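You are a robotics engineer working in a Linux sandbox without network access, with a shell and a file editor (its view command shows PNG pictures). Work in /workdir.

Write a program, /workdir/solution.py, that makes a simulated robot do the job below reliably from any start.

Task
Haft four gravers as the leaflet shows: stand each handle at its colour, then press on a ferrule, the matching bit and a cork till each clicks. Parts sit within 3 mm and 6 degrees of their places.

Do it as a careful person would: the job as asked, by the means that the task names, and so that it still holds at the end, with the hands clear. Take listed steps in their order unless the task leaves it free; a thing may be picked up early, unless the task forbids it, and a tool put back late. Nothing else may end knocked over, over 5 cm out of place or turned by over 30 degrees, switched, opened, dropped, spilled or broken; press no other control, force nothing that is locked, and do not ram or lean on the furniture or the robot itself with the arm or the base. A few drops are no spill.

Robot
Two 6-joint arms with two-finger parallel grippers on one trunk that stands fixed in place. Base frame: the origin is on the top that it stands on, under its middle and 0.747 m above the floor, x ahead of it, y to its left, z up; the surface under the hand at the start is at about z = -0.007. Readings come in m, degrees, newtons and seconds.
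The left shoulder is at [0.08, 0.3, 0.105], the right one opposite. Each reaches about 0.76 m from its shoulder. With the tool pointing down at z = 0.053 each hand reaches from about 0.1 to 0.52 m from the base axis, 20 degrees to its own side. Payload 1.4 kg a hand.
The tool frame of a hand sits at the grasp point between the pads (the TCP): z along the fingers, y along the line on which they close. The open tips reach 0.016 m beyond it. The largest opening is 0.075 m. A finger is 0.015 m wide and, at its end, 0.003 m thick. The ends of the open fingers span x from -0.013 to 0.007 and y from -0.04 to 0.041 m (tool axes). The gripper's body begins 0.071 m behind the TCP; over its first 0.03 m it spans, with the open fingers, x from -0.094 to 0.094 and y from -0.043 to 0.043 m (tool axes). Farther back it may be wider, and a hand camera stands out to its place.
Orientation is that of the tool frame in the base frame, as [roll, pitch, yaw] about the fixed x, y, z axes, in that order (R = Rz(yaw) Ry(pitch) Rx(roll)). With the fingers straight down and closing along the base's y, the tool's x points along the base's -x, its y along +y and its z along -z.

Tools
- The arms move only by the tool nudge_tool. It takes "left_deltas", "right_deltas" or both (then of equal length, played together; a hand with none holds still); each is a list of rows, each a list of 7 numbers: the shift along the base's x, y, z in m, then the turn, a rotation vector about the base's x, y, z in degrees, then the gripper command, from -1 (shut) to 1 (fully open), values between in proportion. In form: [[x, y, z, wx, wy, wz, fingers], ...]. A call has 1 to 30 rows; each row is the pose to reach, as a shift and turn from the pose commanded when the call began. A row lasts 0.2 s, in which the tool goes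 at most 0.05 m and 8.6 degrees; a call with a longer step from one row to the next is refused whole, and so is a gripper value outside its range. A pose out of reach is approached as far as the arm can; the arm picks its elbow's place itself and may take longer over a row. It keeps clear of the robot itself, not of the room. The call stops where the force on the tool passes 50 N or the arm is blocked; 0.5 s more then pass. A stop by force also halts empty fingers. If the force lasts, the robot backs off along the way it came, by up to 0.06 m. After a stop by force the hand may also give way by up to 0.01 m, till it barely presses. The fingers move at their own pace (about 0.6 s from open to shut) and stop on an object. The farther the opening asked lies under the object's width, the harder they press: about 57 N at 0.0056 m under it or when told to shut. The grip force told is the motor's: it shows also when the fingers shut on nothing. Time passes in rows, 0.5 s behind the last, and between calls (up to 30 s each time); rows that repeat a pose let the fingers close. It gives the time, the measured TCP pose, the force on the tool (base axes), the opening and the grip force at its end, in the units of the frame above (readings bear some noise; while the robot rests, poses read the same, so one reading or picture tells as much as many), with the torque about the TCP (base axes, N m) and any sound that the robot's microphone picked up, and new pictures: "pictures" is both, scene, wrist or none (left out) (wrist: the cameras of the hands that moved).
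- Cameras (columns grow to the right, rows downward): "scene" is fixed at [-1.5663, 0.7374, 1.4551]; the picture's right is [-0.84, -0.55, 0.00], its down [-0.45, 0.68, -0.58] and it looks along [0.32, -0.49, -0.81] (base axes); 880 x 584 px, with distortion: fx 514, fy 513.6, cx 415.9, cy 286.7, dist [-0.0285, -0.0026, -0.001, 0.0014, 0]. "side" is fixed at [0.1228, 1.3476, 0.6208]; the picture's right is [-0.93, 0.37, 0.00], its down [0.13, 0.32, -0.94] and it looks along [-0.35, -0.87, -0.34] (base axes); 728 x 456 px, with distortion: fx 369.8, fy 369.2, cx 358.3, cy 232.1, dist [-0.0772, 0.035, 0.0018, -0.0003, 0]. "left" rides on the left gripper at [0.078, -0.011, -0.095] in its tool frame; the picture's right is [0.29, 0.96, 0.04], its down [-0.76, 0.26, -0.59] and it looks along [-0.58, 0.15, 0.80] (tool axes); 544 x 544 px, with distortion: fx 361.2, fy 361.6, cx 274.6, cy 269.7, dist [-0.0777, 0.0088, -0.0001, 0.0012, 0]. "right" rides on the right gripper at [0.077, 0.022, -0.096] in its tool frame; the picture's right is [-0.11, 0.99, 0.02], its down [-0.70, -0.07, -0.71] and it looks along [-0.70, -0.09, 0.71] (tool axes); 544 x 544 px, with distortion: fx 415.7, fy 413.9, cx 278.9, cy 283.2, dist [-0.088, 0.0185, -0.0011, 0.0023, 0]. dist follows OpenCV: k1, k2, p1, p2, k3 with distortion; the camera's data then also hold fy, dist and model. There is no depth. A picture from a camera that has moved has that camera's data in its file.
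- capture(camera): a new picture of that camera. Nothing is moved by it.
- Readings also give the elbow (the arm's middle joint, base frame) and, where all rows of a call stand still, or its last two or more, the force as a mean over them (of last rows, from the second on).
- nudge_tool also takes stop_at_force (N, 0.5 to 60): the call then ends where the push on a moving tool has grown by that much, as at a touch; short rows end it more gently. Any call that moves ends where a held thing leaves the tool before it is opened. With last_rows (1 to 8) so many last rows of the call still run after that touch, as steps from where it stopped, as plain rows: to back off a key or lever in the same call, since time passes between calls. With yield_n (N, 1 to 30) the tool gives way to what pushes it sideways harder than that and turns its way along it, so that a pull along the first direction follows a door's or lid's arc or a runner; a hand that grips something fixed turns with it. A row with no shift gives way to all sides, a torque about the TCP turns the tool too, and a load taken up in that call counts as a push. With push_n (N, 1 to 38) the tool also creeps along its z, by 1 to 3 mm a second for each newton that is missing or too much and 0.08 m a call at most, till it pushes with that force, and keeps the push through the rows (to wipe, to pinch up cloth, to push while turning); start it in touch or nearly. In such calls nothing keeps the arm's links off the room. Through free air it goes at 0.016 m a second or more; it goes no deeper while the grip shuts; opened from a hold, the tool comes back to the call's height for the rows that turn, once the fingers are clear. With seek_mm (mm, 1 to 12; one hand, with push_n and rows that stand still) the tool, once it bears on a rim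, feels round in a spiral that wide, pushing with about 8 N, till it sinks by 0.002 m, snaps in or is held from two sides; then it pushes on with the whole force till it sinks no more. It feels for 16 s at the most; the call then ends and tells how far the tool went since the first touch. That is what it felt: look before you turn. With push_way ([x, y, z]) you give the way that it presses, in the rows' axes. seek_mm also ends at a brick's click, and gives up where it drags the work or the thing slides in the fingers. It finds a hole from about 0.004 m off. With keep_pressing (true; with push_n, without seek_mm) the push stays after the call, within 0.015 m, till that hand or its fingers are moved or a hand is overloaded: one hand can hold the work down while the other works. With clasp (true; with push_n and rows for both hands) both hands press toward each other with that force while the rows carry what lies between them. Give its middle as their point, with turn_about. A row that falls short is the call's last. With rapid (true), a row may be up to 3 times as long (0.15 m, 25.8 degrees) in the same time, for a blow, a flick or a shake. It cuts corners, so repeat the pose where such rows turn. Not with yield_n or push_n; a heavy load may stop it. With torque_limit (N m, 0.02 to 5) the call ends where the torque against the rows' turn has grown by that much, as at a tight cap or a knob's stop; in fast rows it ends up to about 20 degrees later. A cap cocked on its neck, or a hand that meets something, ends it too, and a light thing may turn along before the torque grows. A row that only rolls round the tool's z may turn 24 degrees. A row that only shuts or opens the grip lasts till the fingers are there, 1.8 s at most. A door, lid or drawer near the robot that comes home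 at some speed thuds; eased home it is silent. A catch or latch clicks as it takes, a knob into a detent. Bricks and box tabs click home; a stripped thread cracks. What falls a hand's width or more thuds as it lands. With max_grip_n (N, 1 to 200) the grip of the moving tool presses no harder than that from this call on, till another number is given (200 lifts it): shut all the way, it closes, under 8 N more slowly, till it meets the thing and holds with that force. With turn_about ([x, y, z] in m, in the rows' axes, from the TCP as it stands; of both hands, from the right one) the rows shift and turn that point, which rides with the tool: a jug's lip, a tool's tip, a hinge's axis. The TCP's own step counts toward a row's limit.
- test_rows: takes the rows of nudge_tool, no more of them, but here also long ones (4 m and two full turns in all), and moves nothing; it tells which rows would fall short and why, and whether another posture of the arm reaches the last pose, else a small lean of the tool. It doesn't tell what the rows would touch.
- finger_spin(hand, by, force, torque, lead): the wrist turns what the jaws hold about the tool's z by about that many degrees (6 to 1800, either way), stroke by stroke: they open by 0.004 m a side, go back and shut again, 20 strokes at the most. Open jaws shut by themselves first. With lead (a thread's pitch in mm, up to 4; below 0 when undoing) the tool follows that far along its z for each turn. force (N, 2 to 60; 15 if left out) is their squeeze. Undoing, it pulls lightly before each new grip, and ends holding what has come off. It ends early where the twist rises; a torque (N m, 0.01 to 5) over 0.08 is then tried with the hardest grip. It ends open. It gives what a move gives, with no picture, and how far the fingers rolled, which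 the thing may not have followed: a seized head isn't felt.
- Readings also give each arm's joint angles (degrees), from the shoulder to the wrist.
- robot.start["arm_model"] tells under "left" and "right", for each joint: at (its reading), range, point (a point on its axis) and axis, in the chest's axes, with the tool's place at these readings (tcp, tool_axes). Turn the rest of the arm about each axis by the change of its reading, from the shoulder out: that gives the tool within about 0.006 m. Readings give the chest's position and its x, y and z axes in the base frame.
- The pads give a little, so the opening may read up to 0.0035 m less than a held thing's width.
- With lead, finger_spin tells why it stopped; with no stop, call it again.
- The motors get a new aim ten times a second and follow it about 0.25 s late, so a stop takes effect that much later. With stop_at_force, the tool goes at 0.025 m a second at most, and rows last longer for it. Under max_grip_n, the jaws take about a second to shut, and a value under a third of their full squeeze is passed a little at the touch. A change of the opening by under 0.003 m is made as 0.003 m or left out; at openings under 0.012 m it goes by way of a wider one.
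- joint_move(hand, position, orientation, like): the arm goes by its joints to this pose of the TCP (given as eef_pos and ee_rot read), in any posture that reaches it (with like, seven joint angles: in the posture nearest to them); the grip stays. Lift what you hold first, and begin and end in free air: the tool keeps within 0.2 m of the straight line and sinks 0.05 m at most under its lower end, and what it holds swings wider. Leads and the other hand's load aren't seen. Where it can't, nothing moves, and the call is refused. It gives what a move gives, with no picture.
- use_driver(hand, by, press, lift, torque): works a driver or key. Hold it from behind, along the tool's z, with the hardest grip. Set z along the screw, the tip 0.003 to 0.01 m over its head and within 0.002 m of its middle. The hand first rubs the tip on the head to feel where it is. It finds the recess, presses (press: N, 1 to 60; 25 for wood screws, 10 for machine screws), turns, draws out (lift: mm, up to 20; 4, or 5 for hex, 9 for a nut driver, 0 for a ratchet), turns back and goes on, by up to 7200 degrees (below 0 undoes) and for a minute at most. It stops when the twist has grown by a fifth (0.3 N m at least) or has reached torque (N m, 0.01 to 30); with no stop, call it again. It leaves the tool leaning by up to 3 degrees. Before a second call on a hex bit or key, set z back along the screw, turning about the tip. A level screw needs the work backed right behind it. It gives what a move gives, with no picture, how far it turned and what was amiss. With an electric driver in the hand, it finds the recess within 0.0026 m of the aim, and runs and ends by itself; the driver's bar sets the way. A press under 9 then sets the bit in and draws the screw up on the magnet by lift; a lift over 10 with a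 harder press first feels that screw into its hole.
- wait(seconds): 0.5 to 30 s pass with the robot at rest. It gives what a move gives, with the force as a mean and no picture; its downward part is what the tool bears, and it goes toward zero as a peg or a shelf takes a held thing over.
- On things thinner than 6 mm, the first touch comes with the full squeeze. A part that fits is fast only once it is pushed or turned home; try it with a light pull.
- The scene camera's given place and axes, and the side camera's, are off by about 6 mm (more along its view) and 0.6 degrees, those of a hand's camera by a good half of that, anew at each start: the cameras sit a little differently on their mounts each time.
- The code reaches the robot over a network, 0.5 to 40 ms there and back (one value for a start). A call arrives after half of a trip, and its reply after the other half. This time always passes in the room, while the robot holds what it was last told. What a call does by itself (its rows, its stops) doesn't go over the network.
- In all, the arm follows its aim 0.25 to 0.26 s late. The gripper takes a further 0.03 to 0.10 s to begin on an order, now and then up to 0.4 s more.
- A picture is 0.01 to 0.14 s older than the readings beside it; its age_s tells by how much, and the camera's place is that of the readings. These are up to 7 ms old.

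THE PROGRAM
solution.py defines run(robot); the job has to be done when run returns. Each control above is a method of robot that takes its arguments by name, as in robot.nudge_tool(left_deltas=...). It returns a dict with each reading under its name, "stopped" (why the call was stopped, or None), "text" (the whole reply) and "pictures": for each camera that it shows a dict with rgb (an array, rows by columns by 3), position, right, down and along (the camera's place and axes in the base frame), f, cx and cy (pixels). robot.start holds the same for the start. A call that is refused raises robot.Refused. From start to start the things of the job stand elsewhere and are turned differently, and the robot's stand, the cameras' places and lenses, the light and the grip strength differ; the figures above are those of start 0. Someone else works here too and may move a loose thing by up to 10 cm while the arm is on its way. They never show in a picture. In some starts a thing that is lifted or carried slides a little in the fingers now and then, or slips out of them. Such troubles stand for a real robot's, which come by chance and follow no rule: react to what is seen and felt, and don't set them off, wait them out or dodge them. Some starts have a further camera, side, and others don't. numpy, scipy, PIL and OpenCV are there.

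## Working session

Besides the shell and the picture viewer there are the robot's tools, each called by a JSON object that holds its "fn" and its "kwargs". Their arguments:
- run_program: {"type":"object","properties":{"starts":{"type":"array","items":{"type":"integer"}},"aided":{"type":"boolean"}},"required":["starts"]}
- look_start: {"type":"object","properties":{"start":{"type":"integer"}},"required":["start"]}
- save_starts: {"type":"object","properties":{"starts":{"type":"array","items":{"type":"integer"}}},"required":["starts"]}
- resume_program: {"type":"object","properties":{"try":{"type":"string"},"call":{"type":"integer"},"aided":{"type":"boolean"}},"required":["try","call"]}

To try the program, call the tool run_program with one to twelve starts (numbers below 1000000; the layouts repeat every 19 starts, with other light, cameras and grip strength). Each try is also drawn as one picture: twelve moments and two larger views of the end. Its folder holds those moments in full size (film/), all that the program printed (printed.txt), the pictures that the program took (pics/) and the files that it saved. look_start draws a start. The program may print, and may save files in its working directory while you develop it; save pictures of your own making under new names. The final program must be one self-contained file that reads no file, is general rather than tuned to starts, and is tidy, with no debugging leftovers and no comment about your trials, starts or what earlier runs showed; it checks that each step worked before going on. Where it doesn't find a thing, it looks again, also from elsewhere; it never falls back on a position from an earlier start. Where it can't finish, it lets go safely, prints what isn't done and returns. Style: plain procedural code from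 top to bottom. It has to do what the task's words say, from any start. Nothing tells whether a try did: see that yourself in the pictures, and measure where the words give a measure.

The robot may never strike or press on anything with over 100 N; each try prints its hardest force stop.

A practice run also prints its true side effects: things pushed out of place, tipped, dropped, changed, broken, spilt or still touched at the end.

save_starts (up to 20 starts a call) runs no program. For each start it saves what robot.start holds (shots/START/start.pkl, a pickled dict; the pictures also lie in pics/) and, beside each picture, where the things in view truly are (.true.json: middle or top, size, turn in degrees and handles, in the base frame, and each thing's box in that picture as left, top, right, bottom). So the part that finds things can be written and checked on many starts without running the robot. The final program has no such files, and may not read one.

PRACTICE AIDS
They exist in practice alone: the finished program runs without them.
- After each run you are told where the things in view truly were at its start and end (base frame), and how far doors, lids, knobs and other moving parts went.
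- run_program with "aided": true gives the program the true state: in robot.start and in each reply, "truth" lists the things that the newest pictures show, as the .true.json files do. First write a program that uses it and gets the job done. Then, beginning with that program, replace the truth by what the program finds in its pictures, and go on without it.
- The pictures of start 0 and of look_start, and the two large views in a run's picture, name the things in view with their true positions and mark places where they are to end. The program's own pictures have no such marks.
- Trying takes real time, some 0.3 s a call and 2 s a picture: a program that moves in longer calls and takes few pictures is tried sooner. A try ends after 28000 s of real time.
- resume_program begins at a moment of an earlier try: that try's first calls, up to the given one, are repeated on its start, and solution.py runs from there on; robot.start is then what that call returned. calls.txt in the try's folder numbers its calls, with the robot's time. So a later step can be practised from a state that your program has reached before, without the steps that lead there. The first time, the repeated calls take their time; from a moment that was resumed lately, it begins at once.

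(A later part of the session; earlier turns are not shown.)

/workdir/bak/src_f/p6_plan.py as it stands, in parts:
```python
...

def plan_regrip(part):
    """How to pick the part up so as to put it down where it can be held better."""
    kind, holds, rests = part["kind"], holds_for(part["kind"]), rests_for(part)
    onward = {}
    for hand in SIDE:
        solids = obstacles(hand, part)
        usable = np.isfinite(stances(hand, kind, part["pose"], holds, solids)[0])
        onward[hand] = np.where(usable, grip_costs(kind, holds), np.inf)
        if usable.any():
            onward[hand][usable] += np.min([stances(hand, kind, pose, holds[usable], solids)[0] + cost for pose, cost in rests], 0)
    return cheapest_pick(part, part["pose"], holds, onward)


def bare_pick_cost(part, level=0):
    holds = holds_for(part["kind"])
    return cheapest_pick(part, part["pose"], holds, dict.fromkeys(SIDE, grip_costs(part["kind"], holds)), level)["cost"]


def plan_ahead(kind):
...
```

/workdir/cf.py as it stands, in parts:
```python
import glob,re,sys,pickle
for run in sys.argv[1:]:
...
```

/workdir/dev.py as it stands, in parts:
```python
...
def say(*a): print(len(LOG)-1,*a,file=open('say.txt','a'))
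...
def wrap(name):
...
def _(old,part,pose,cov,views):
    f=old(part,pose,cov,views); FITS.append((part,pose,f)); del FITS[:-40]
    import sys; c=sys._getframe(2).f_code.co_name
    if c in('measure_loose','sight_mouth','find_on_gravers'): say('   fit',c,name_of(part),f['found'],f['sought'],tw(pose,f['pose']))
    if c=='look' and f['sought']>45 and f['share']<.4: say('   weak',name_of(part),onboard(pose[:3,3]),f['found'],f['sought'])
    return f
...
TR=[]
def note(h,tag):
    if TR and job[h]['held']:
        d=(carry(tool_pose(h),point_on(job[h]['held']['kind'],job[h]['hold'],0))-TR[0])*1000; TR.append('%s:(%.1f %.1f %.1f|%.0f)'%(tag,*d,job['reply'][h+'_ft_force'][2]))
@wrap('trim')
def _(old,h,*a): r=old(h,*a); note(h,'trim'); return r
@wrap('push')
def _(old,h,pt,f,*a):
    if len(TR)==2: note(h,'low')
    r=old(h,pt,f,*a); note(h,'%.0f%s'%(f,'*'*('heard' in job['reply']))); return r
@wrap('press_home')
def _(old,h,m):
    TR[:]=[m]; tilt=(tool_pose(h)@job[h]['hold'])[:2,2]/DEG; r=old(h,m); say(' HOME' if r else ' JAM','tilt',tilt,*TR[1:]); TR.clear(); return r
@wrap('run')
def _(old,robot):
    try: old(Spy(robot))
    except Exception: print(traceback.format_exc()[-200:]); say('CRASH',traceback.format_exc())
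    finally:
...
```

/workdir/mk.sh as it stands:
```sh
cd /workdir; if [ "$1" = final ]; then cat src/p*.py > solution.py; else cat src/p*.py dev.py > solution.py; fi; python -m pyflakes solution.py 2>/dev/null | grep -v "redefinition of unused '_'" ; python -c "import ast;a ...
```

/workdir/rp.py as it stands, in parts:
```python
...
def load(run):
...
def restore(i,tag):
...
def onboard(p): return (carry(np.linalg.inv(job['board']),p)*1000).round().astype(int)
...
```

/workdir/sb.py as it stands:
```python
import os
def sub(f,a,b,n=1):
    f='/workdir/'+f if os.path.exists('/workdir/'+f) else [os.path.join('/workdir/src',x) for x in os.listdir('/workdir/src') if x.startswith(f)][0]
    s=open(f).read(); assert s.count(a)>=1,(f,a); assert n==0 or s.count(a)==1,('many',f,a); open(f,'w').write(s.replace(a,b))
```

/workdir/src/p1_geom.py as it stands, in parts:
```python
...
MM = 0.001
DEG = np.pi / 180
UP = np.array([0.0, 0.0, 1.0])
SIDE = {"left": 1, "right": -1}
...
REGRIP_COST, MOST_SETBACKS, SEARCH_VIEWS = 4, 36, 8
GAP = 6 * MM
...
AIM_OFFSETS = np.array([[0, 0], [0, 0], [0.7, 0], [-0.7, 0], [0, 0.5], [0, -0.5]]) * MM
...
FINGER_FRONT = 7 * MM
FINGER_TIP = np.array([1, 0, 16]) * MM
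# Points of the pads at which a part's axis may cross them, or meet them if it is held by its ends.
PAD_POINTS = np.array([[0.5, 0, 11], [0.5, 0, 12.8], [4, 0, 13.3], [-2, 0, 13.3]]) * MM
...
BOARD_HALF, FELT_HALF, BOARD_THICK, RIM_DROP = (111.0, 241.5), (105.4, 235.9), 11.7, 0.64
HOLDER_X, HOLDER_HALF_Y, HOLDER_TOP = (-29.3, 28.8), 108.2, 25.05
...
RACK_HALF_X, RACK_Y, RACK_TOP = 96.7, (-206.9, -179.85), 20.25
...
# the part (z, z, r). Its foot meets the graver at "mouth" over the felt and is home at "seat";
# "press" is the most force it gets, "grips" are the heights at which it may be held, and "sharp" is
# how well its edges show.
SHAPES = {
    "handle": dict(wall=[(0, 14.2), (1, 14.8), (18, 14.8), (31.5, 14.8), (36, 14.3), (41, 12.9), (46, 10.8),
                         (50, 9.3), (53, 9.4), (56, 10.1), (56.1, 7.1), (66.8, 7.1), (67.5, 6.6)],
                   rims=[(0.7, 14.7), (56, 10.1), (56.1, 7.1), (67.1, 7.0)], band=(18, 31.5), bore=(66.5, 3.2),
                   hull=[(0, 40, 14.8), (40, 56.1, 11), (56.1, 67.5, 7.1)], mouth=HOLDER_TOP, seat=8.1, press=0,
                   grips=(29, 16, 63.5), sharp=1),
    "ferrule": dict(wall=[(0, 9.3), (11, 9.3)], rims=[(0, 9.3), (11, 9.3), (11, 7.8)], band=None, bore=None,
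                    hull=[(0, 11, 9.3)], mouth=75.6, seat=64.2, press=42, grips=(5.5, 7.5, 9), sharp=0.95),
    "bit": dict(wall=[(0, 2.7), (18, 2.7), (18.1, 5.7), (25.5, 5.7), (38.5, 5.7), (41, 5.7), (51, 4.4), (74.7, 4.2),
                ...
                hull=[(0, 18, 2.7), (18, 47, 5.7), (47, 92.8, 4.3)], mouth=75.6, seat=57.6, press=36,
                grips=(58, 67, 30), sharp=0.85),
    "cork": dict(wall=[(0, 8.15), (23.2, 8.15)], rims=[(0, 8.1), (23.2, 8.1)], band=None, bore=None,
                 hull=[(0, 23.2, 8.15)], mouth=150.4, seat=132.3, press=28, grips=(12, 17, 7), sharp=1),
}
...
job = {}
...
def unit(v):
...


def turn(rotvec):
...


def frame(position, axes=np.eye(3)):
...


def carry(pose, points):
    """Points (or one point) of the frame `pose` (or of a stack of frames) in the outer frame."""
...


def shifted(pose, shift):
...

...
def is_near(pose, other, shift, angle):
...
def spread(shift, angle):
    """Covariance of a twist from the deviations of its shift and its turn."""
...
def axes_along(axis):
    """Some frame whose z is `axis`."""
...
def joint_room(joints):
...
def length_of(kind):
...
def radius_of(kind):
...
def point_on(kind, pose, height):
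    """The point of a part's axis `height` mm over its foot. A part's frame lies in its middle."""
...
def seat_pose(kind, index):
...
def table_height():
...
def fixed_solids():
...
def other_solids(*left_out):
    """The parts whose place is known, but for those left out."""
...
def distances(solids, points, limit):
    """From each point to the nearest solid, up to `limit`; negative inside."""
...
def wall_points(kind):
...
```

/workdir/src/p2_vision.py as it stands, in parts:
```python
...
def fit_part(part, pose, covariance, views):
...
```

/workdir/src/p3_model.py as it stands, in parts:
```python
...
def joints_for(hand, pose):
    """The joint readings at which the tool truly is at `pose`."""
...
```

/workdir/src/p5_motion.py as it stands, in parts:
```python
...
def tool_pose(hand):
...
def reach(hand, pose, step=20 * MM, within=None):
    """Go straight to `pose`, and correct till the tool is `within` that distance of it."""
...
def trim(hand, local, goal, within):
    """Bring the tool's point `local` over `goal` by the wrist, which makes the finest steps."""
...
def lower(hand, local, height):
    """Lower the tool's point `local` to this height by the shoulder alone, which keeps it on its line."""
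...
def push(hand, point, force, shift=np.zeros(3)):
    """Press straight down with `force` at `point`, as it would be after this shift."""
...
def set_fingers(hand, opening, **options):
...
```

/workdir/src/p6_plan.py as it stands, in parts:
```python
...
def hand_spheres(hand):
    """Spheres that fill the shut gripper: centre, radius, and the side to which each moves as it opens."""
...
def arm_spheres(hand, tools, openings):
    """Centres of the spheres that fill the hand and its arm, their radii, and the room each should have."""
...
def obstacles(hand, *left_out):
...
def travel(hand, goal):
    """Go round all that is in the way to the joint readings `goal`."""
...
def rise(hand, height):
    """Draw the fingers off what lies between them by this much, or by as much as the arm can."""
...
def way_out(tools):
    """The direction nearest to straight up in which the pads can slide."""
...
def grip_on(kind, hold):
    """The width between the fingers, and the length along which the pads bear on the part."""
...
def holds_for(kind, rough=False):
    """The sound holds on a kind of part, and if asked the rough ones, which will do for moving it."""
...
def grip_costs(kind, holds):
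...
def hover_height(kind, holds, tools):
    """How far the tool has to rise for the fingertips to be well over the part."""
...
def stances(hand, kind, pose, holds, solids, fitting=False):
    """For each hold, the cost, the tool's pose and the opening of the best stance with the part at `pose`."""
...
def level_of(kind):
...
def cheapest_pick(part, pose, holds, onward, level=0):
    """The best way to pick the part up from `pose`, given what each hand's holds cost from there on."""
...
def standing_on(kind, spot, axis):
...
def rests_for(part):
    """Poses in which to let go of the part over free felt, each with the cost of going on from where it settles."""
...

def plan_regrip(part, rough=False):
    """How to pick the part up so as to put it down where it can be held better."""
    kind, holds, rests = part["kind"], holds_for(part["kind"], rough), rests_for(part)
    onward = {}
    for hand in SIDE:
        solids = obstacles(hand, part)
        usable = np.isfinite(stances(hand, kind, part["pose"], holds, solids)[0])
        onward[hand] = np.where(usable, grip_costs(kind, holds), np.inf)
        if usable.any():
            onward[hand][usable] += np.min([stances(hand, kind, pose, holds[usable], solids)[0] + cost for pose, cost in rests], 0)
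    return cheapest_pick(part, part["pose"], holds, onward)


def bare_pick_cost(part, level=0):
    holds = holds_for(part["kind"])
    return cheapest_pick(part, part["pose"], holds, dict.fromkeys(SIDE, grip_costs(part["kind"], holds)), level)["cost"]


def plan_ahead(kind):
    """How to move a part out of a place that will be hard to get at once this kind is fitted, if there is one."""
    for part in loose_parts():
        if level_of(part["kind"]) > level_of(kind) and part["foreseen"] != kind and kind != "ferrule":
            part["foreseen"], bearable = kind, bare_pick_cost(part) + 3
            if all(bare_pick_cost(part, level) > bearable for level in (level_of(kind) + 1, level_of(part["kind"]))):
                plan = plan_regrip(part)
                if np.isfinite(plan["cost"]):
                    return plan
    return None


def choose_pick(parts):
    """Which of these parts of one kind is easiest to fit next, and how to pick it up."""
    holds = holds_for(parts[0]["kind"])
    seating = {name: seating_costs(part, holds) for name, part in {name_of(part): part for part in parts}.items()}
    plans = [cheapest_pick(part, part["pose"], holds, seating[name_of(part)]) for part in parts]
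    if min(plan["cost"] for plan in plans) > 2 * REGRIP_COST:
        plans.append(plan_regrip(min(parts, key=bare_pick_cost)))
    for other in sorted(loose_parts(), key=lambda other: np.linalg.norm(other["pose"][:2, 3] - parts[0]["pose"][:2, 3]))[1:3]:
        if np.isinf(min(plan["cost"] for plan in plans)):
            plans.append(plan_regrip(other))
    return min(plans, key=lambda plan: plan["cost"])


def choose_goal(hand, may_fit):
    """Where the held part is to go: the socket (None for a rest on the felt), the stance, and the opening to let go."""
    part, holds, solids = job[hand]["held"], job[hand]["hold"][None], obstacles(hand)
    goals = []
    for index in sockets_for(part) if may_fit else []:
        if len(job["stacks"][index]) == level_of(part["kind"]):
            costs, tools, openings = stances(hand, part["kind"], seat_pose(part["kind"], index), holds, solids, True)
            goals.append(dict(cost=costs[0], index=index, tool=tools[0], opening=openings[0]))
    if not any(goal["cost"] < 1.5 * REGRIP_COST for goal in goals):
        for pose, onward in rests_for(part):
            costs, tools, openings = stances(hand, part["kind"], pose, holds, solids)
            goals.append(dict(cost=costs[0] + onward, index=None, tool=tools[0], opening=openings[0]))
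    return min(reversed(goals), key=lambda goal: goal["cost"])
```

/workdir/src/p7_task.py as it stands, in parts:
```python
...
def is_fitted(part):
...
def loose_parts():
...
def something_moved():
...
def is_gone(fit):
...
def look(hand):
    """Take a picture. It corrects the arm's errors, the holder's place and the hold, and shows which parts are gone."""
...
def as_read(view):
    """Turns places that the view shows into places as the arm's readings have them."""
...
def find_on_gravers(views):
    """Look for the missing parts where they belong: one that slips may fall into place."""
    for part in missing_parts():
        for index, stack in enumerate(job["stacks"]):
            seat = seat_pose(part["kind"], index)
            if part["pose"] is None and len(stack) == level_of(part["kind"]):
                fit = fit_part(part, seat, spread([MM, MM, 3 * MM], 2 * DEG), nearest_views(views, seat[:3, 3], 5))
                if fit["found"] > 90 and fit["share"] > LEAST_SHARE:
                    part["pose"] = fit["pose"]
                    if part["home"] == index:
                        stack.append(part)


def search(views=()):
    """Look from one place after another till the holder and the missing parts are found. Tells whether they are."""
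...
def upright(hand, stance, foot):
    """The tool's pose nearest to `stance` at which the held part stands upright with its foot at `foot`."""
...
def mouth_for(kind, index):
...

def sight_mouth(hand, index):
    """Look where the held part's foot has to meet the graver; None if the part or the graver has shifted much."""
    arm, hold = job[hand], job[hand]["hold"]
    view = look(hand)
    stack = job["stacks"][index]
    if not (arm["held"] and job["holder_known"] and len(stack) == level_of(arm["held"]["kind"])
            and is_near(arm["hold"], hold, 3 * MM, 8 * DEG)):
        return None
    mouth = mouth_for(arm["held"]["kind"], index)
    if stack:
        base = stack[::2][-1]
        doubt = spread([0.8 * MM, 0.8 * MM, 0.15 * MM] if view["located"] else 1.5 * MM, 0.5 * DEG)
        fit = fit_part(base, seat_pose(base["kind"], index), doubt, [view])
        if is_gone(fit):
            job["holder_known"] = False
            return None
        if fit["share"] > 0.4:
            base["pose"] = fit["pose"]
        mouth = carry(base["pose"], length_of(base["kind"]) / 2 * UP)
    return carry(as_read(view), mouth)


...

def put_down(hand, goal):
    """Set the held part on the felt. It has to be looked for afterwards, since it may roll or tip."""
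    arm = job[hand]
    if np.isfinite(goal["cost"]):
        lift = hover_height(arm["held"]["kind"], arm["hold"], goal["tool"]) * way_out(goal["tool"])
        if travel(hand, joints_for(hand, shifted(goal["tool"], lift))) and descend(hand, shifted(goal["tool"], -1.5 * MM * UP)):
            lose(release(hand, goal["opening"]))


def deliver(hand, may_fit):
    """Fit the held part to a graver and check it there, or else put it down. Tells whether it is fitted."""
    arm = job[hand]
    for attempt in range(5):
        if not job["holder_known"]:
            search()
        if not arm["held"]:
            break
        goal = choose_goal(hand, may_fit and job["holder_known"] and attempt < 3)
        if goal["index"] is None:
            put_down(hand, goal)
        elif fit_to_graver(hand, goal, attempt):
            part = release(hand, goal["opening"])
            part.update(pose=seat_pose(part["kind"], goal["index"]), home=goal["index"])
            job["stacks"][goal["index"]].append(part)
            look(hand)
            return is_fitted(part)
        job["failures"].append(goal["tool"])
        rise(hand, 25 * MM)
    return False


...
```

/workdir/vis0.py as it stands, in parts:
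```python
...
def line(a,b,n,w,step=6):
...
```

```bash
cd /workdir && cat > /tmp/e2.py <<'E'
import sys; sys.path.insert(0,'/workdir')
from rp import *
import time
def desc(tool,hold):
    z=tool[:3,2]; return 'phi %.0f z(%.0f,%.0f) y%.1f'%(np.arctan2(-hold[0,2],-hold[2,2])/DEG,np.arctan2(z[1],z[0])/DEG,np.arccos(-z[2])/DEG,hold[1,2])
load('012_start18'); restore(529,'plan'); p=loose_parts()[0]
print('holder',onboard(job['holder'][:3,3]),[len(s) for s in job['stacks']], job['board'][:3,:3].T@job['leaflet'][:3,1])
holds=holds_for('cork',True); kind='cork'; pose=p['pose']
for hand in SIDE:
    solids=obstacles(hand,p)
    spins = turn(np.arange(24)[:, None] * 15 * DEG * UP)
    tools = frame(pose[:3, 3], axes_along(pose[:3, 2]) @ spins) @ np.linalg.inv(holds)[:, None]
    hovers = shifted(tools, hover_height(kind, holds[:, None], tools)[..., None] * way_out(tools))
    joints = joints_for(hand, tools)
    room = np.minimum(joint_room(joints), joint_room(joints_for(hand, hovers)))
    good = (room > 2.5 * DEG) & (tools[..., 2, 2] < 0.3) & (np.abs(tools[..., 2, 1]) < 0.75)
    op=np.zeros(good.shape) + [[grip_on(kind, hold)[0]] for hold in holds]
    T=[]
    for sp in (0,.006):
        c,r,m=arm_spheres(hand,tools[good],op[good]+sp); T.append((m+r-distances(solids,c,.08))/m)
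    T=np.maximum(*T); idx=np.argwhere(good)
    for k in np.argsort(T.max(1))[:6]:
        s=T[k].argmax(); d=[distances([x],c[k,s][None],.08)[0] for x in solids]
        print(hand,desc(tools[tuple(idx[k])],holds[idx[k][0]]),holds[idx[k][0]][:3,3]*1000,'tight %.2f'%T[k].max(),'sphere',s,hand_spheres(hand)[min(s,len(hand_spheres(hand))-1),:4]*1000,'solid',np.argmin(d))
E
python /tmp/e2.py; grep -n "cork" runs/012_start18/say.txt | cut -c1-150 | head -12
```

```text
holder [0 0 0] [4, 3, 4, 4] [-0.05  1.   -0.  ]
left phi -180 z(-67,2) y1.0 [ 0.5  0.  17. ] tight 0.91 sphere 71 [-82.29 -15.71 -56.    15.71] solid 14
left phi -180 z(19,30) y-1.0 [ 0.5  0.  17. ] tight 1.66 sphere 99 [  70.9   -11.27 -112.64   12.  ] solid 23
left phi 84 z(31,30) y0.0 [ 9.23  0.   13.85] tight 1.76 sphere 11 [ 0.57 -1.86 10.    1.86] solid 1
left phi 84 z(31,30) y0.0 [ 5.73  0.   13.35] tight 1.76 sphere 11 [ 0.57 -1.86 10.    1.86] solid 1
left phi 84 z(31,30) y0.0 [ 3.23  0.   13.85] tight 1.76 sphere 9 [-4.01 -1.86 10.    1.86] solid 1
left phi 120 z(-28,43) y0.0 [ 6.03  0.   12.13] tight 1.76 sphere 7 [-8.59 -1.86 10.    1.86] solid 1
right phi 72 z(46,47) y0.0 [ 9.01  0.   14.93] tight 1.76 sphere 1 [-4.76 -1.42 14.7   1.42] solid 0
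right phi 72 z(46,47) y0.0 [10.14  0.   15.93] tight 1.76 sphere 1 [-4.76 -1.42 14.7   1.42] solid 0
right phi 72 z(46,47) y0.0 [ 7.64  0.   16.43] tight 1.76 sphere 1 [-4.76 -1.42 14.7   1.42] solid 0
right phi 72 z(46,47) y0.0 [10.14  0.   14.13] tight 1.76 sphere 1 [-4.76 -1.42 14.7   1.42] solid 0
right phi 72 z(46,47) y0.0 [ 6.22  0.   14.02] tight 1.87 sphere 100 [  85.05   21.79 -101.44   20.  ] solid 55
right phi 72 z(46,47) y0.0 [ 5.51  0.   14.43] tight 1.87 sphere 100 [  85.05   21.79 -101.44   20.  ] solid 55
14:30   found cork [80 26 11] [365.  75.  13.] [-0.  0.  1.] 3.0
15:30   found cork [  64 -224    8] [ 411. -172.   10.] [0.5 0.8 0. ] 2.0
16:30   found cork [ 42 128   8] [303. 164.  10.] [-0.3 -0.9 -0. ] 0.0
17:30   found cork [118   7  -4] [407.  65.  -2.] [ 0.4 -0.9  0. ] 0.6
213:435    fit measure_loose cork 70 78 [-1.8  1.  -0.  -0.3  0.1 -0.8]
215:438    fit measure_loose cork 71 78 [-0.2  0.2 -0.  -0.1  0.1  0.6]
217:440    fit measure_loose cork 73 79 [ 0.3  0.2 -0.  -0.2  0.1 -0.3]
219:440 PICK cork [80 26 11] left cost 1.4 phi 12 z(-55,13) y-0.0 [15.9 14.1] t 698.4 plan 2s
221:442    fit measure_loose cork 65 77 [-0.2 -0.5  0.  -0.3  0.3 -0.2]
239:472 PICK cork [ 41 130   8] left cost 4.6 phi -48 z(-111,42) y-0.0 [15.9 13.6] t 745.2 plan 2s
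241:475    fit measure_loose cork 67 77 [-0.1 -0.6  0.1  0.7 -0.3  0.1]
255:501 PICK cork [  64 -224    8] left cost 10.7 phi -60 z(-98,33) y-0.0 [15.9  8.8] t 792.8 plan 10s
```

```bash
cd /workdir && cat > /tmp/ed.py <<'E'
import sys; sys.path.insert(0,'/workdir')
from sb import sub
s=open('/workdir/src/p6_plan.py').read()
a=s.index('def plan_regrip('); b=s.index('def bare_pick_cost')
s=s[:a]+'''def plan_regrip(part):
    """How to pick the part up so as to put it down where it can be held better."""
    kind, rests = part["kind"], rests_for(part)
    for rough in (False, True):
        holds, onward = holds_for(kind, rough), {}
        for hand in SIDE:
            solids = obstacles(hand, part)
            usable = np.isfinite(stances(hand, kind, part["pose"], holds, solids)[0])
            onward[hand] = np.where(usable, grip_costs(kind, holds), np.inf)
            if usable.any():
                onward[hand][usable] += np.min([stances(hand, kind, pose, holds[usable], solids)[0] + cost for pose, cost in rests], 0)
        plan = cheapest_pick(part, part["pose"], holds, onward)
        if np.isfinite(plan["cost"]):
            break
    return plan


'''+s[b:]
open('/workdir/src/p6_plan.py','w').write(s)
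sub('p6','kind, bare_pick_cost(part) + 3','kind, min(bare_pick_cost(part), 4 * REGRIP_COST) + 3')
E
python /tmp/ed.py; nproc; cat > t8.py <<'E'
from rp import *
import time,multiprocessing as mp,re
def cases(run):
    L,S=load(run); rnd=np.random.default_rng(len(L)); out=[]
    keys=sorted(k for k in S if k[1]=='plan'); seen=set()
    for k in keys[::-1]:
        restore(*k); todo=[p for p in job['parts'] if not is_fitted(p)]
        if not todo or todo[0]['kind'] in seen or todo[0]['pose'] is None: continue
        p=todo[0]; kind=p['kind']; seen.add(kind); r=radius_of(kind)/job['mm']; gap=rnd.uniform(0,1.5)+r
        for name in ('rack','hnear','hfar','hend','bfar','bnear','bend','free'):
            ax=[0,1,0]; F=job['board']; u=rnd.uniform(-1,1)
            if name=='rack': xy=(60*u,RACK_Y[1]+gap); ax=[1,0,0]
            if name=='hnear': xy=(HOLDER_X[0]-gap,80*u); F=job['holder']
            if name=='hfar': xy=(HOLDER_X[1]+gap,80*u); F=job['holder']
            if name=='hend': xy=(20*u,rnd.choice([-1,1])*(HOLDER_HALF_Y+gap)); F=job['holder']; ax=[1,0,0]
            if name=='bfar': xy=(BOARD_HALF[0]+gap,200*u)
            if name=='bnear': xy=(-BOARD_HALF[0]-gap,200*u)
            if name=='bend': xy=(80*u,rnd.choice([-1,1])*(BOARD_HALF[1]+gap)); ax=[1,0,0]
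            if name=='free': xy=(rnd.choice([-1,1])*rnd.uniform(75,90),140*u); a=rnd.uniform(0,7); ax=[np.cos(a),np.sin(a),0]
            spot=carry(F,np.r_[xy,0]*job['mm']); spot[2]=table_height() if name[0]=='b' else job['board'][2,3]
            p['pose']=standing_on(kind,spot,F[:3,:3]@ax*rnd.choice([-1,1]))
            if distances(fixed_solids()+other_solids(p),carry(p['pose'],wall_points(kind)),.01).min()<-.001: continue
            pl=choose_pick([p]); out.append((kind,name,np.isfinite(pl['cost']) and pl['part'] is p))
    return out
if __name__=='__main__':
    runs=[d.split('/')[-1] for d in sorted(glob.glob('runs/012_*'))][:int(sys.argv[1])]
    O=sum(mp.Pool(4).map(cases,runs),[])
    for k in SHAPES: print(k,' '.join('%s %d/%d'%(n,sum(o[2] for o in O if o[:2]==(k,n)),sum(1 for o in O if o[:2]==(k,n))) for n in dict.fromkeys(o[1] for o in O)))
E
time OMP_NUM_THREADS=1 timeout 570 python t8.py 4
```

```text
2
handle rack 4/4 hnear 4/4 hfar 3/4 hend 1/2 bfar 3/3 bnear 4/4 bend 4/4 free 2/2
ferrule rack 1/4 hnear 4/4 hfar 4/4 hend 2/3 bfar 1/4 bnear 4/4 bend 4/4 free 3/3
bit rack 0/4 hnear 0/4 hfar 0/4 hend 3/3 bfar 0/4 bnear 0/4 bend 0/4 free 4/4
cork rack 4/4 hnear 4/4 hfar 2/4 hend 4/4 bfar 2/4 bnear 4/4 bend 4/4 free 4/4
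real	7m1.165s
user	13m42.593s
sys	0m9.014s
```

```bash
cd /workdir && python cf.py 009 010 012; cat sh.sh; sh sh.sh 012_start32 305 470 "look|fit s|weak" 330
```

```text
     0 grip 58 58 f:X,X,X,X b:X c:X
     1 grip 56 56 f:22,18,26,18 b:6,10,6,6 c:2,6,1,3
     2 grip 52 52 f:6,10,6,10 b:6,6,2,6 c:10,10,6,6
     3 grip 55 55 f:22,26,26,22 b:10,14,10,18 c:3,2,6,3
     4 grip 53 53 f:22,18,22,22 b:18,22,18,14 c:14,10,14,14
     5 grip 56 56 f:22,26,26,26 b:18,22,18,14 c:2,2,1,2
     6 grip 56 56 f:18,22,26,26 b:14,14,14,18 c:3,3,6,6
     7 grip 54 54 f:22,26,30,26 b:10,14,10,10 c:18,18,22,14
     8 grip 55 54 f:22,22,26,26 b:14,14,10,10 c:2,3,3,3
     9 grip 56 56 f:22,22,22,22 b:10,14,14,18 c:1,2,2,3
    11 grip 57 57 f:10,18,14,14 b:14,14,18,18 c:6,3,1,6
    12 grip 60 60 f:26,26,30,26 b:26,22,26,22 c:2,6,3,6
    14 grip 54 54 f:10,14,6,14 b:3,6,6,6 c:3,2,1,1
    15 grip 51 52 f:22,22,18,18 b:3,6,14,6 c:6,3,3,2
    16 grip 60 60 f:22,18,18,22 b:26,14,18,18 c:22,22,22,22
    17 grip 58 58 f:22,22,22,26 b:10,6,6,3 c:6,6,2,6
    18 grip 54 54 f:10,6,10,18 b:26,26,22,26 c:6,2,6
    29 grip 58 58 f:22,18,22,22 b:3,6,3,6 c:10,6,6,6
    32 grip 52 52 f:26,26,X,X,X,26,22 b:14,14,10
# sh.sh RUN lo hi [exclude regex] [width]
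awk -v a=$2 -v b=$3 '$1>=a && $1<=b' /workdir/runs/$1/say.txt | grep -v "${4:-zzzz}" | grep -v "heard: snap" | cut -c1-${5:-170}
312  JAM tilt [-0.1 -0.1] trim:(0.1 0.5 6.5|-0) low:(-0.2 0.0 -0.7|3) 1:(1.4 0.7 -0.9|6) 0:(0.7 0.5 -0.6|1)
314    hold ['50/69', '50/69'] [ 0.   0.  -0.  -0.  -0.3  0. ] 
314   look r b 117/124 h 93/94 res [-0.   0.1  0. ] H [ 0.1  0.  -0. ] 
314    fit sight_mouth yellow handle 144 174 [ 0.  -0.2 -0.   0.1 -0.4  0. ]
323  JAM tilt [-0.1 -0. ] trim:(0.3 0.1 5.1|-0) low:(0.3 0.1 -0.9|2) 1:(2.1 1.0 -1.4|7) 0:(1.2 0.5 -1.0|-1)
325    hold ['47/69', '44/68'] [-0.   0.  -0.  -0.  -0.3  0. ] 
325   look r b 115/122 h 92/93 res [-0.  0.  0.] H [0.1 0.  0. ] 
325    fit sight_mouth yellow handle 141 171 [ 0.4 -0.  -0.   0.1 -0.4 -0. ]
345  JAM tilt [-0.   0.1] trim:(0.5 0.3 4.5|0) low:(0.2 0.1 -2.0|1) 1:(-0.4 -0.3 -7.7|0) 1:(-0.9 -0.6 -11.0|4) 2:(-0.8 -0.6 -11.1|3) 3:(-0.7 -0.5 -11.2|6) 6:(-0.3 -0.3 -11.2|9) 10:(-0.3 -0.2 -11.6|11) 14:(-0.6 0.2 -12.1|16) 18:(-0.7 0.2 -13.0|17) 22:(-1.7 -0.2 -14.8|21) 26:(-3.6 -0.4 -18.7|25) 30:(-3.9 -0.2 -19.8|30) 34:(-4.0 0.
347    hold ['16/67', '40/60'] [-1.3 -0.  -2.1  0.  -1.1 -0. ] 
347   look r b 119/126 h 93/94 res [-0.1  0.1 -0.2] H [-0.   0.1  0. ] 
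347    fit sight_mouth yellow handle 162 191 [-0.  -0.3 -0.   0.1 -0.4  0. ]
357  JAM tilt [-0.8 -0.5] trim:(0.8 0.6 7.7|0) low:(0.4 0.5 -1.7|6) 1:(1.1 0.8 -2.0|8) 0:(0.2 0.3 -1.7|0)
359    hold ['37/60', '39/62'] [ 0.  0. -0. -0. -0.  0.] 
359   look r b 116/123 h 94/94 res [-0.   0.1 -0.1] H [ 0.  -0.1  0. ] 
359    fit sight_mouth yellow handle 147 174 [ 0.2 -0.2 -0.   0.1 -0.4 -0. ]
363  JAM tilt [ 0.1 -0.1] trim:(0.6 0.2 5.0|-0) low:(0.4 -0.0 -1.7|2) 1:(0.9 0.2 -1.8|7) 0:(0.2 -0.1 -1.6|1)
365    hold ['36/60', '37/62'] [ 0.  0. -0.  0.  0. -0.] 
365   look r b 116/122 h 93/94 res [-0.  -0.2  0.1] H [0.  0.1 0. ] 
365    fit sight_mouth yellow handle 150 181 [ 0.3 -0.2 -0.   0.1 -0.4  0. ]
368  JAM tilt [ 0.1 -0.1] trim:(0.1 0.4 5.9|0) low:(-0.6 -0.0 -1.6|2) 1:(0.4 0.5 -1.9|8) 0:(0.3 0.4 -1.5|2)
369  goal 2 cost 3.2 phi 10 z(-15,10) y-0.0
371    hold ['37/59', '37/61'] [-0.  0. -0.  0. -0. -0.] 
371   look r b 118/126 h 100/100 res [-0.   0.1 -0. ] H [ 0.1  0.  -0. ] 
371    fit sight_mouth green handle 173 209 [ 0.2  0.  -0.  -0.2 -0.6 -0. ]
374    hold ['36/59', '35/62'] [-0.  -0.  -0.   0.   0.1 -0. ] 
374   look r b 110/119 h 104/104 res [-0.1  0.  -0.1] H [-0.1 -0.  -0. ] 
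374    fit sight_mouth green handle 129 176 [ 0.1 -0.  -0.  -0.3 -0.4 -0. ]
378  JAM tilt [0.3 0.1] trim:(0.2 0.3 6.1|-1) low:(-0.2 -0.2 -1.6|2) 1:(0.8 0.4 -2.1|6) 0:(0.2 0.1 -1.8|2)
380    hold ['37/59', '38/61'] [ 0.  -0.   0.  -0.   0.2  0. ] 
380   look r b 109/117 h 102/102 res [0.  0.1 0. ] H [-0.1 -0.1  0. ] 
380    fit sight_mouth green handle 145 181 [ 0.3  0.1 -0.  -0.2 -0.4 -0. ]
385  JAM tilt [0.1 0.1] trim:(0.6 -0.0 5.6|-1) low:(0.5 -0.3 -1.6|2) 1:(1.2 0.1 -2.1|6) 0:(1.0 0.0 -1.7|0)
387    hold ['32/59', '36/61'] [ 0.   0.   0.   0.   0.2 -0. ] 
387   look r b 107/117 h 104/104 res [0.  0.1 0. ] H [ 0.1  0.2 -0.1] 
387    fit sight_mouth green handle 128 171 [ 0.1 -0.1 -0.  -0.3 -0.4  0. ]
407  JAM tilt [0.4 0.3] trim:(0.2 -0.1 4.2|1) low:(0.1 -0.3 -1.3|1) 1:(-0.2 -0.6 -5.3|1) 1:(-0.9 -1.1 -10.3|-0) 2:(-0.5 -0.7 -11.5|2) 3:(-0.5 -0.8 -11.6|3) 6:(-0.5 -0.8 -11.8|6) 10:(-0.6 -0.9 -12.1|11) 14:(-0.7 -0.8 -12.6|16) 18:(-1.0 -0.9 -13.1|20) 22:(-1.1 -0.9 -13.5|23) 26:(-2.9 -1.5 -16.6|25) 30:(-3.2 -1.4 -18.0|30) 34:(-3.6
409    hold ['32/59', '42/62'] [-0.  -0.  -0.   0.   0.2 -0. ] 
409   look r b 110/119 h 101/101 res [-0.1  0.  -0. ] H [ 0.1  0.1 -0. ] 
409    fit sight_mouth green handle 139 181 [ 0.6 -0.1 -0.  -0.3 -0.4  0. ]
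414  JAM tilt [ 0.5 -0.2] trim:(0.3 0.4 5.5|-1) low:(0.2 0.0 -1.9|2) 1:(0.6 0.3 -2.2|6) 0:(0.5 0.2 -1.9|0)
416    hold ['43/59', '43/61'] [-0.  -0.  -0.  -0.   0.1  0. ] 
416   look r b 111/119 h 101/101 res [ 0.   0.1 -0. ] H [ 0.1 -0.   0. ] 
416    fit sight_mouth green handle 144 186 [ 0.2 -0.1 -0.  -0.3 -0.4 -0. ]
423  JAM tilt [ 0.1 -0. ] trim:(0.3 0.5 6.3|0) low:(-0.1 0.1 -1.5|-1) 1:(0.4 0.4 -2.1|5) 0:(0.4 0.4 -1.7|0)
425    hold ['36/59', '36/59'] [ 0.  0.  0. -0. -0.  0.] 
425   look r b 108/117 h 102/102 res [-0.1  0.  -0. ] H [-0.1 -0.1  0. ] 
425    fit sight_mouth green handle 137 177 [ 0.4  0.  -0.  -0.2 -0.4 -0. ]
428  JAM tilt [0.3 0. ] trim:(0.2 0.5 5.3|-0) low:(-0.4 0.3 -1.7|1) 1:(-0.1 1.2 -1.8|6) 0:(-0.2 1.0 -1.4|0)
429  goal 3 cost 4.4 phi 10 z(0,10) y0.0
431    hold ['42/59', '45/60'] [-0.  -0.  -0.   0.  -0.2 -0. ] 
431   look r b 130/137 h 88/88 res [0.  0.1 0.1] H [-0.1  0.   0. ] 
431    fit sight_mouth yellow handle 188 209 [ 0.1  0.1 -0.  -0.1 -0.5  0. ]
433    hold ['40/59', '39/59'] [-0.   0.   0.   0.  -0.1 -0. ] 
433   look r b 122/130 h 85/85 res [-0.1 -0.2  0.1] H [-0. -0.  0.] 
433    fit sight_mouth yellow handle 157 182 [ 0.2  0.1 -0.  -0.1 -0.4  0. ]
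438  JAM tilt [-0.1 -0. ] trim:(0.1 0.1 7.3|-1) low:(-0.4 -0.5 -1.6|4) 1:(0.6 0.0 -1.5|6) 0:(0.6 0.0 -1.2|0)
440    hold ['39/59', '40/59'] [-0.  -0.   0.  -0.  -0.2  0. ] 
440   look r b 121/129 h 84/84 res [ 0.1 -0.1  0.3] H [-0.  0.  0.] 
440    fit sight_mouth yellow handle 152 180 [ 0.4  0.1 -0.  -0.1 -0.4  0. ]
444  JAM tilt [-0.4  0.2] trim:(0.6 0.1 6.8|-0) low:(0.4 -0.1 -1.6|2) 1:(0.7 -0.0 -1.7|6) 0:(0.5 -0.2 -1.3|1)
446    hold ['38/59', '36/59'] [-0.   0.   0.   0.  -0.1 -0. ] 
446   look r b 121/129 h 84/84 res [-0.  0.  0.] H [ 0.  -0.1  0. ] 
446    fit sight_mouth yellow handle 152 179 [ 0.3 -0.  -0.  -0.1 -0.4  0. ]
452  JAM tilt [-0.1  0.1] trim:(0.4 -0.2 5.6|-0) low:(-0.2 -0.6 -1.6|3) 1:(0.2 -0.4 -1.8|7) 0:(0.1 -0.5 -1.5|1)
454    hold ['38/59', '38/59'] [ 0.  -0.   0.  -0.  -0.1  0. ] 
454   look r b 120/128 h 84/84 res [ 0.1 -0.   0.1] H [ 0.   0.1 -0. ] 
454    fit sight_mouth yellow handle 143 171 [ 0.4 -0.1 -0.  -0.1 -0.4 -0. ]
458  JAM tilt [0.2 0.3] trim:(0.2 0.0 4.0|-0) low:(0.4 0.1 -1.9|2) 1:(0.7 0.1 -2.0|6) 0:(0.3 -0.0 -1.7|1)
460    hold ['39/59', '40/59'] [-0.  0. -0. -0. -0.  0.] 
460   look r b 121/129 h 84/84 res [0.1 0.1 0.1] H [-0.  -0.1  0. ] 
460    fit sight_mouth yellow handle 153 179 [ 0.4 -0.  -0.  -0.  -0.4 -0. ]
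```

```bash
cd /workdir && grep -c "left the tool" runs/0{09,10,12}_*/say.txt | tr '\n' ' ' | sed 's/runs\///g; s/\/say.txt//g'; echo; grep -h "thud" runs/0{09,10,12}_*/say.txt | wc -l
```

```text
009_start0:0 010_start1:1 010_start2:0 010_start3:0 010_start4:0 010_start5:0 010_start6:0 010_start7:0 010_start8:0 010_start9:0 012_start11:0 012_start12:0 012_start14:0 012_start15:0 012_start16:1 012_start17:0 012_start18:0 012_start29:0 012_start32:3 
3
```

```bash
cd /workdir && cat > /tmp/e3.py <<'E'
import sys; sys.path.insert(0,'/workdir')
from rp import *
for run in ('012_start32','012_start14','010_start3'):
    L,S=load(run); D=[]
    for a,r in zip(L[1:],L[2:]):
        for h in SIDE:
            k=h+'_deltas'
            if k in r['args']:
                o=(r['args'][k][-1][6]+1)/2*75
                if 1<o<70 and abs(r[h+'_width']-a[h+'_width'])>.001: D.append((round(a[h+'_width']*1000),round(o,1),round(r[h+'_width']*1000-o,1)))
    print(D[:22])
E
python /tmp/e3.py; grep -n "slant\|def visible_edges\|def behind_fingers" -A0 src/*.py
```

```text
[(75, 40.5, 0.6), (26, 40.5, -0.2), (27, 40.5, -0.2), (27, 40.5, 0.2), (27, 40.5, -0.2), (40, 29.9, -0.3), (17, 29.9, -0.3), (16, 29.9, -0.7), (16, 29.9, 0.4), (75, 29.9, 0.4), (16, 29.9, 0.4), (16, 29.9, 0.4), (16, 29.9, -0.7), (29, 20.7, -0.3), (7, 20.8, 0.3), (0, 20.7, 0.4), (0, 23.0, -0.1), (10, 23.0, -0.4), (23, 20.4, -0.8), (7, 20.4, -0.4), (20, 27.7, 0.4), (14, 27.7, -0.3)]
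[(75, 41.5, 0.7), (28, 41.5, 0.3), (29, 41.5, 0.3), (28, 41.5, -0.1), (28, 41.5, -0.1), (41, 30.6, -0.3), (17, 30.6, -0.3), (75, 30.6, -0.3), (18, 30.6, 0.1), (17, 30.6, -0.6), (18, 30.6, 0.1), (31, 20.8, -0.1), (8, 21.2, -0.5), (21, 23.4, 0.7), (10, 23.4, 0.3), (10, 23.4, -0.1), (10, 23.4, 0.3), (24, 28.3, 0.2), (16, 28.3, 0.2), (15, 28.3, -0.5), (16, 28.3, 0.2), (15, 28.3, -0.2)]
[(75, 41.0, 0.0), (28, 41.0, 0.1), (28, 41.0, -0.2), (28, 41.0, 0.1), (27, 41.0, 0.1), (41, 30.2, 0.1), (17, 30.2, 0.2), (17, 30.2, -0.3), (18, 30.2, 0.2), (75, 30.2, -0.1), (17, 30.2, 0.2), (30, 20.8, -0.4), (8, 20.8, -0.2), (8, 20.7, 0.0), (21, 23.2, 0.4), (10, 23.2, 0.3), (24, 20.6, -0.2), (8, 20.6, 0.0), (21, 27.9, -0.4), (15, 27.9, 0.3), (30, 27.9, -0.4), (14, 27.9, -0.4)]
src/p1_geom.py:44:# A finger, by tool z: its thickness and the x of its slanted edge. Its straight edge is at FINGER_FRONT.
--
src/p2_vision.py:40:def behind_fingers(view, points, margin=0.7 * MM):
--
src/p2_vision.py:252:def visible_edges(view, edges, solids):
--
src/p6_plan.py:125:    slants = np.arange(-84, 90, 12) if kind == "ferrule" else np.arange(-168, 181, 12)
--
src/p6_plan.py:128:             for axes in tool_axes(0, slants * DEG) for height in heights for point in PAD_POINTS]
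```

```bash
cd /workdir && cat > /tmp/ed.py <<'E'
import sys; sys.path.insert(0,'/workdir')
from sb import sub
s=open('/workdir/src/p7_task.py').read()
a=s.index('def sight_mouth('); b=s.index('def put_down')
s=s[:a]+'''def graver_top(view, stack, index):
    """The top of the handle or the bit that ends the stack, by the arm's readings; None if it is gone."""
    base = stack[::2][-1]
    doubt = spread([0.8 * MM, 0.8 * MM, 0.15 * MM] if view["located"] else 1.5 * MM, 0.5 * DEG)
    fit = fit_part(base, seat_pose(base["kind"], index), doubt, [view])
    if is_gone(fit):
        job["holder_known"] = False
        return None
    if fit["share"] > 0.4:
        base["pose"] = fit["pose"]
    return carry(as_read(view) @ base["pose"], length_of(base["kind"]) / 2 * UP)


def sight_mouth(hand, index):
    """Look where the held part's foot has to meet the graver; None if the part or the graver has shifted much."""
    arm, hold = job[hand], job[hand]["hold"]
    view = look(hand)
    stack = job["stacks"][index]
    if not (arm["held"] and job["holder_known"] and len(stack) == level_of(arm["held"]["kind"])
            and is_near(arm["hold"], hold, 3 * MM, 8 * DEG)):
        return None
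    return graver_top(view, stack, index) if stack else carry(as_read(view), mouth_for("handle", index))


def bear_down(hand, local, mouth, force, sink=0.0):
    """Press the tool's point `local` on, and steer it back if it leans off the graver's line. Gives its depth."""
    point = carry(tool_pose(hand), local)
    aside = (point - mouth) * [1, 1, 0]
    back = 0.7 * max(np.linalg.norm(aside) - (0.8 + 0.15 * force) * MM, 0)
    push(hand, point, force, -back * unit(aside) - sink * UP)
    return mouth[2] - carry(tool_pose(hand), local)[2]


def press(hand, local, mouth, full_depth, most_force):
    """Sink the tool's point `local` into the mouth and press, harder step by step, till it clicks.

    Tells whether it went all the way down. What bears on a rim is not forced.
    """
    held, clicks, depth = job[hand]["held"], job["clicks"], 0
    trim(hand, local, mouth, 0.3 * MM)
    lower(hand, local, mouth[2] - 3.5 * MM)
    for force in (1, 1, 2, 3, *range(6, most_force + 1, 4)):
        depth = bear_down(hand, local, mouth, force, np.clip(full_depth - depth, 0, 5 * MM if force < 6 else 2 * MM))
        if job["clicks"] > clicks or not 2.5 * MM < depth < full_depth + 7 * MM or job["reply"]["stopped"] or job[hand]["held"] is not held:
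            break
    for share in (0.4, 0.1, 0) if force > 3 else (0,):
        depth = bear_down(hand, local, mouth, share * force)
    return job[hand]["held"] is held and (job["clicks"] > clicks or depth > full_depth - 3 * MM)


def fit_to_graver(hand, goal, attempt):
    """Tells whether the held part could be brought all the way down on the goal's graver."""
    arm, index, stance = job[hand], goal["index"], goal["tool"]
    kind, shape = arm["held"]["kind"], SHAPES[arm["held"]["kind"]]
    if (stance @ arm["hold"])[2, 2] < 0:
        arm["hold"] = arm["hold"] * [1, -1, -1, 1]
    if not travel(hand, joints_for(hand, upright(hand, stance, mouth_for(kind, index) + 20 * MM * UP))):
        return False
    mouth = sight_mouth(hand, index)
    away = unit((stance @ arm["mount"])[:3, 2] * [1, 1, 0])
    for along, across in AIM_OFFSETS * (1 + 0.5 * attempt):
        if mouth is None or not arm["held"] or not reach(hand, upright(hand, stance, mouth + GAP * UP), 10 * MM, 2 * MM):
            return False
        mouth = sight_mouth(hand, index)
        if mouth is not None and is_near(tool_pose(hand), upright(hand, stance, mouth + GAP * UP), 4.5 * MM, 2.5 * DEG):
            if press(hand, point_on(kind, arm["hold"], 0), mouth + along * away + across * np.cross(UP, away),
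                     (shape["mouth"] - shape["seat"]) * job["mm"], shape["press"]):
                return True
    return False


def tamp(hand, part, index):
    """Press with the fingertips on a part that sits on its graver, but slid in the grip before it clicked."""
    shape, axes = SHAPES[part["kind"]], tool_pose(hand)[:3, :3]
    height, opening = shape["ledge"]
    corner = TIP_CORNERS[(TIP_CORNERS @ axes[2]).argmin()]
    over_ledge = (shape["seat"] + height - shape["mouth"]) * job["mm"] * UP + 4 * MM * UP
    stack = job["stacks"][index]
    set_fingers(hand, opening * job["mm"])
    for lift in (GAP + length_of(part["kind"]) - height * job["mm"], GAP):
        top = graver_top(look(hand), stack, index)
        if top is None or something_moved() or not reach(hand, frame(top + over_ledge + lift * UP - axes @ corner, axes), 6 * MM, 2 * MM):
            return
    press(hand, corner, top + over_ledge, 4 * MM, shape["press"])
    rise(hand, 36 * MM)


'''+s[b:]
open('/workdir/src/p7_task.py','w').write(s)
sub('p7','''        goal = choose_goal(hand, may_fit and job["holder_known"] and attempt < 3)
''','''        goal, clicks = choose_goal(hand, may_fit and job["holder_known"] and attempt < 3), job["clicks"]
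''')
sub('p7','''            part.update(pose=seat_pose(part["kind"], goal["index"]), home=goal["index"])
            job["stacks"][goal["index"]].append(part)
            look(hand)
''','''            part["pose"] = seat_pose(part["kind"], goal["index"])
            for _ in range(2):
                if part["kind"] != "handle" and job["clicks"] == clicks and not something_moved():
                    tamp(hand, part, goal["index"])
            if part["kind"] == "handle" or job["clicks"] > clicks:
                part["home"] = goal["index"]
                job["stacks"][goal["index"]].append(part)
            look(hand)
''')
sub('p1','''FINGER_TIP = np.array([1, 0, 16]) * MM
''','''FINGER_TIP, TIP_CORNERS = np.array([1, 0, 16]) * MM, np.array([[5.5, 0, 16], [-4.5, 0, 15]]) * MM
''')
sub('p1','''# "press" is the most force it gets, "grips" are the heights at which it may be held, and "sharp" is
# how well its edges show.''','''# "press" is the most force it gets, "ledge" the height and opening at which fingertips can push it,
# "grips" are the heights at which it may be held, and "sharp" is how well its edges show.''')
sub('p1','grips=(29, 16, 63.5), sharp=1','ledge=None, grips=(29, 16, 63.5), sharp=1')
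sub('p1','press=42, grips=(5.5','press=42, ledge=(11, 15.8), grips=(5.5')
sub('p1','grips=(58, 67, 30)','ledge=(74.7, 6), grips=(58, 67, 30)')
sub('p1','press=28, grips=(12','press=28, ledge=(23.2, 3), grips=(12')
sub('p6','''        if len(job["stacks"][index]) == level_of(part["kind"]):
            costs, tools, openings = stances(hand, part["kind"], seat_pose(part["kind"], index), holds, solids, True)''','''        seat = seat_pose(part["kind"], index)
        if len(job["stacks"][index]) == level_of(part["kind"]) and not neighbours(part, seat, 6 * MM):
            costs, tools, openings = stances(hand, part["kind"], seat, holds, solids, True)''')
sub('p6','''    for other in sorted(loose_parts(), key=lambda other: np.linalg.norm(other["pose"][:2, 3] - parts[0]["pose"][:2, 3]))[1:3]:
''','''    for other in neighbours(parts[0], parts[0]["pose"], 0.07):
''')
sub('p6','''def choose_pick(parts):''','''def neighbours(part, pose, radius):
    """The other loose parts that are within this level distance of the pose, the nearest first."""
    apart = [(np.linalg.norm((other["pose"] - pose)[:2, 3]), other) for other in loose_parts() if other is not part]
    return [other for distance, other in sorted(apart, key=lambda entry: entry[0]) if distance < radius]


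def choose_pick(parts):''')
s=open('/workdir/dev.py').read()
a=s.index('TR=[]'); b=s.index("@wrap('run')")
s=s[:a]+'''TR=[]
def note(h,tag):
    if TR:
        d=(carry(tool_pose(h),TR[0][0])-TR[0][1])*1000; TR.append('%s:(%.1f %.1f %.1f|%.0f)'%(tag,*d,job['reply'][h+'_ft_force'][2]))
@wrap('trim')
def _(old,h,*a): r=old(h,*a); note(h,'trim'); return r
@wrap('push')
def _(old,h,pt,f,*a):
    if len(TR)==2: note(h,'low')
    r=old(h,pt,f,*a); note(h,'%.0f%s'%(f,'*'*('heard' in job['reply']))); return r
FORCE_TAMP=True
@wrap('press')
def _(old,h,l,m,d,f):
    held=job[h]['held']
    TR[:]=[(l,m)]; tilt=(tool_pose(h)@job[h]['hold'])[:2,2]/DEG; r=old(h,l,m,d,0 if held and FORCE_TAMP else f); say(' TAMP' if not held else ' HOME' if r else ' JAM','tilt',tilt,*TR[1:]); TR.clear(); return r
'''+s[b:]
s=s.replace("'sight_mouth','find","'graver_top','find")
open('/workdir/dev.py','w').write(s)
E
python /tmp/ed.py; sh mk.sh
cat > /tmp/e4.py <<'E'
import glob,re
M={}
for f in glob.glob('/workdir/runs/01[02]_*/say.txt'):
    for l in open(f):
        m=re.search(r' PICK (?:\w+ )?(handle|ferrule|bit|cork)',l)
        if m: kind=m[1]
        if ' HOME ' in l and kind!='handle':
            s=re.findall(r' (\d+)(\*?):\(\S+ \S+ (\S+)\|',l); k=[i for i,x in enumerate(s) if x[1]][0]
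            M.setdefault(kind,[]).append((-float(s[max(k-1,0)][2]),-float(s[k][2]),-float(s[-1][2]),s[k][0]))
for k,v in M.items(): print(k,sorted(v)[-6:], 'min end',sorted(x[2] for x in v)[:5])
E
python /tmp/e4.py
```

```text
1983 solution.py
ferrule [(16.6, 26.9, 14.8, '26'), (17.0, 20.2, 11.6, '26'), (17.6, 23.7, 11.1, '26'), (18.1, 23.8, 11.6, '30'), (19.1, 21.2, 12.3, '26'), (19.2, 25.4, 15.7, '30')] min end [10.3, 10.3, 10.4, 10.5, 10.5]
bit [(18.6, 21.1, 17.9, '18'), (18.7, 21.7, 17.8, '18'), (18.9, 21.0, 17.4, '22'), (19.2, 22.6, 18.7, '18'), (20.1, 28.3, 18.7, '26'), (21.6, 26.1, 18.0, '26')] min end [15.0, 16.1, 16.2, 16.3, 16.3]
cork [(19.7, 21.9, 17.3, '14'), (21.1, 24.0, 18.4, '22'), (21.3, 26.9, 16.7, '22'), (21.7, 24.9, 17.4, '22'), (22.3, 26.6, 18.2, '22'), (22.6, 24.9, 18.3, '22')] min end [14.6, 15.0, 15.2, 15.2, 15.2]
```

```bash
cd /workdir && grep " 42:" runs/012_start32/say.txt | sed 's/trim.* 14:/ 14:/' ; grep -h " HOME" runs/01[02]_*/say.txt | grep "30\*" | sed 's/trim.* 14:/ 14:/'
```

```text
268  JAM tilt [-0.2  0.5]  14:(1.7 1.7 -12.5|14) 18:(1.5 2.8 -13.2|16) 22:(0.7 4.5 -15.6|20) 26:(0.4 5.8 -20.5|23) 30:(0.2 6.4 -26.1|28) 34:(0.1 6.3 -27.2|32) 38:(0.2 6.7 -28.0|37) 42:(0.6 6.8 -28.4|41) 17:(1.1 0.2 -18.0|21) 4:(0.2 -0.8 -15.3|4) 0:(0.6 -1.1 -14.1|1)
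345  JAM tilt [-0.   0.1]  14:(-0.6 0.2 -12.1|16) 18:(-0.7 0.2 -13.0|17) 22:(-1.7 -0.2 -14.8|21) 26:(-3.6 -0.4 -18.7|25) 30:(-3.9 -0.2 -19.8|30) 34:(-4.0 0.0 -20.2|35) 38:(-4.3 -0.1 -20.7|38) 42:(-4.4 0.5 -20.9|41) 17:(-1.5 1.3 -16.3|23) 4:(-0.6 0.4 -14.5|9) 0:(-0.3 0.2 -13.9|2)
407  JAM tilt [0.4 0.3]  14:(-0.7 -0.8 -12.6|16) 18:(-1.0 -0.9 -13.1|20) 22:(-1.1 -0.9 -13.5|23) 26:(-2.9 -1.5 -16.6|25) 30:(-3.2 -1.4 -18.0|30) 34:(-3.6 -1.0 -18.3|35) 38:(-3.7 -0.7 -18.7|38) 42:(-3.8 -0.6 -19.1|42) 17:(-1.5 0.4 -14.0|21) 4:(-1.0 0.3 -12.6|9) 0:(0.9 0.5 -11.7|-1)
261  HOME tilt [-0.6  0.3]  14:(1.3 1.1 -11.7|14) 18:(1.0 1.9 -12.3|18) 22:(0.6 3.1 -13.3|21) 26:(0.1 5.5 -19.2|23) 30*:(-1.6 5.3 -25.4|28) 12:(0.6 -0.2 -17.5|14) 3:(0.7 -0.8 -16.4|3) 0:(0.7 -1.3 -15.7|1)
229  HOME tilt [-0.1  0.1]  14:(-0.2 1.1 -13.6|10) 18:(-0.5 1.2 -14.4|19) 22:(-1.0 1.7 -15.5|20) 26:(-2.3 3.1 -18.1|24) 30*:(-3.1 4.2 -23.8|27) 12:(0.0 -0.2 -14.8|13) 3:(1.0 -0.2 -12.5|5) 0:(0.9 -0.1 -11.6|1)
```

```bash
cd /workdir && python - <<'E'
from sb import sub
sub('p7','not 2.5 * MM < depth < full_depth + 7 * MM','depth < 2.5 * MM')
E
sh mk.sh
```

```text
1983 solution.py
```

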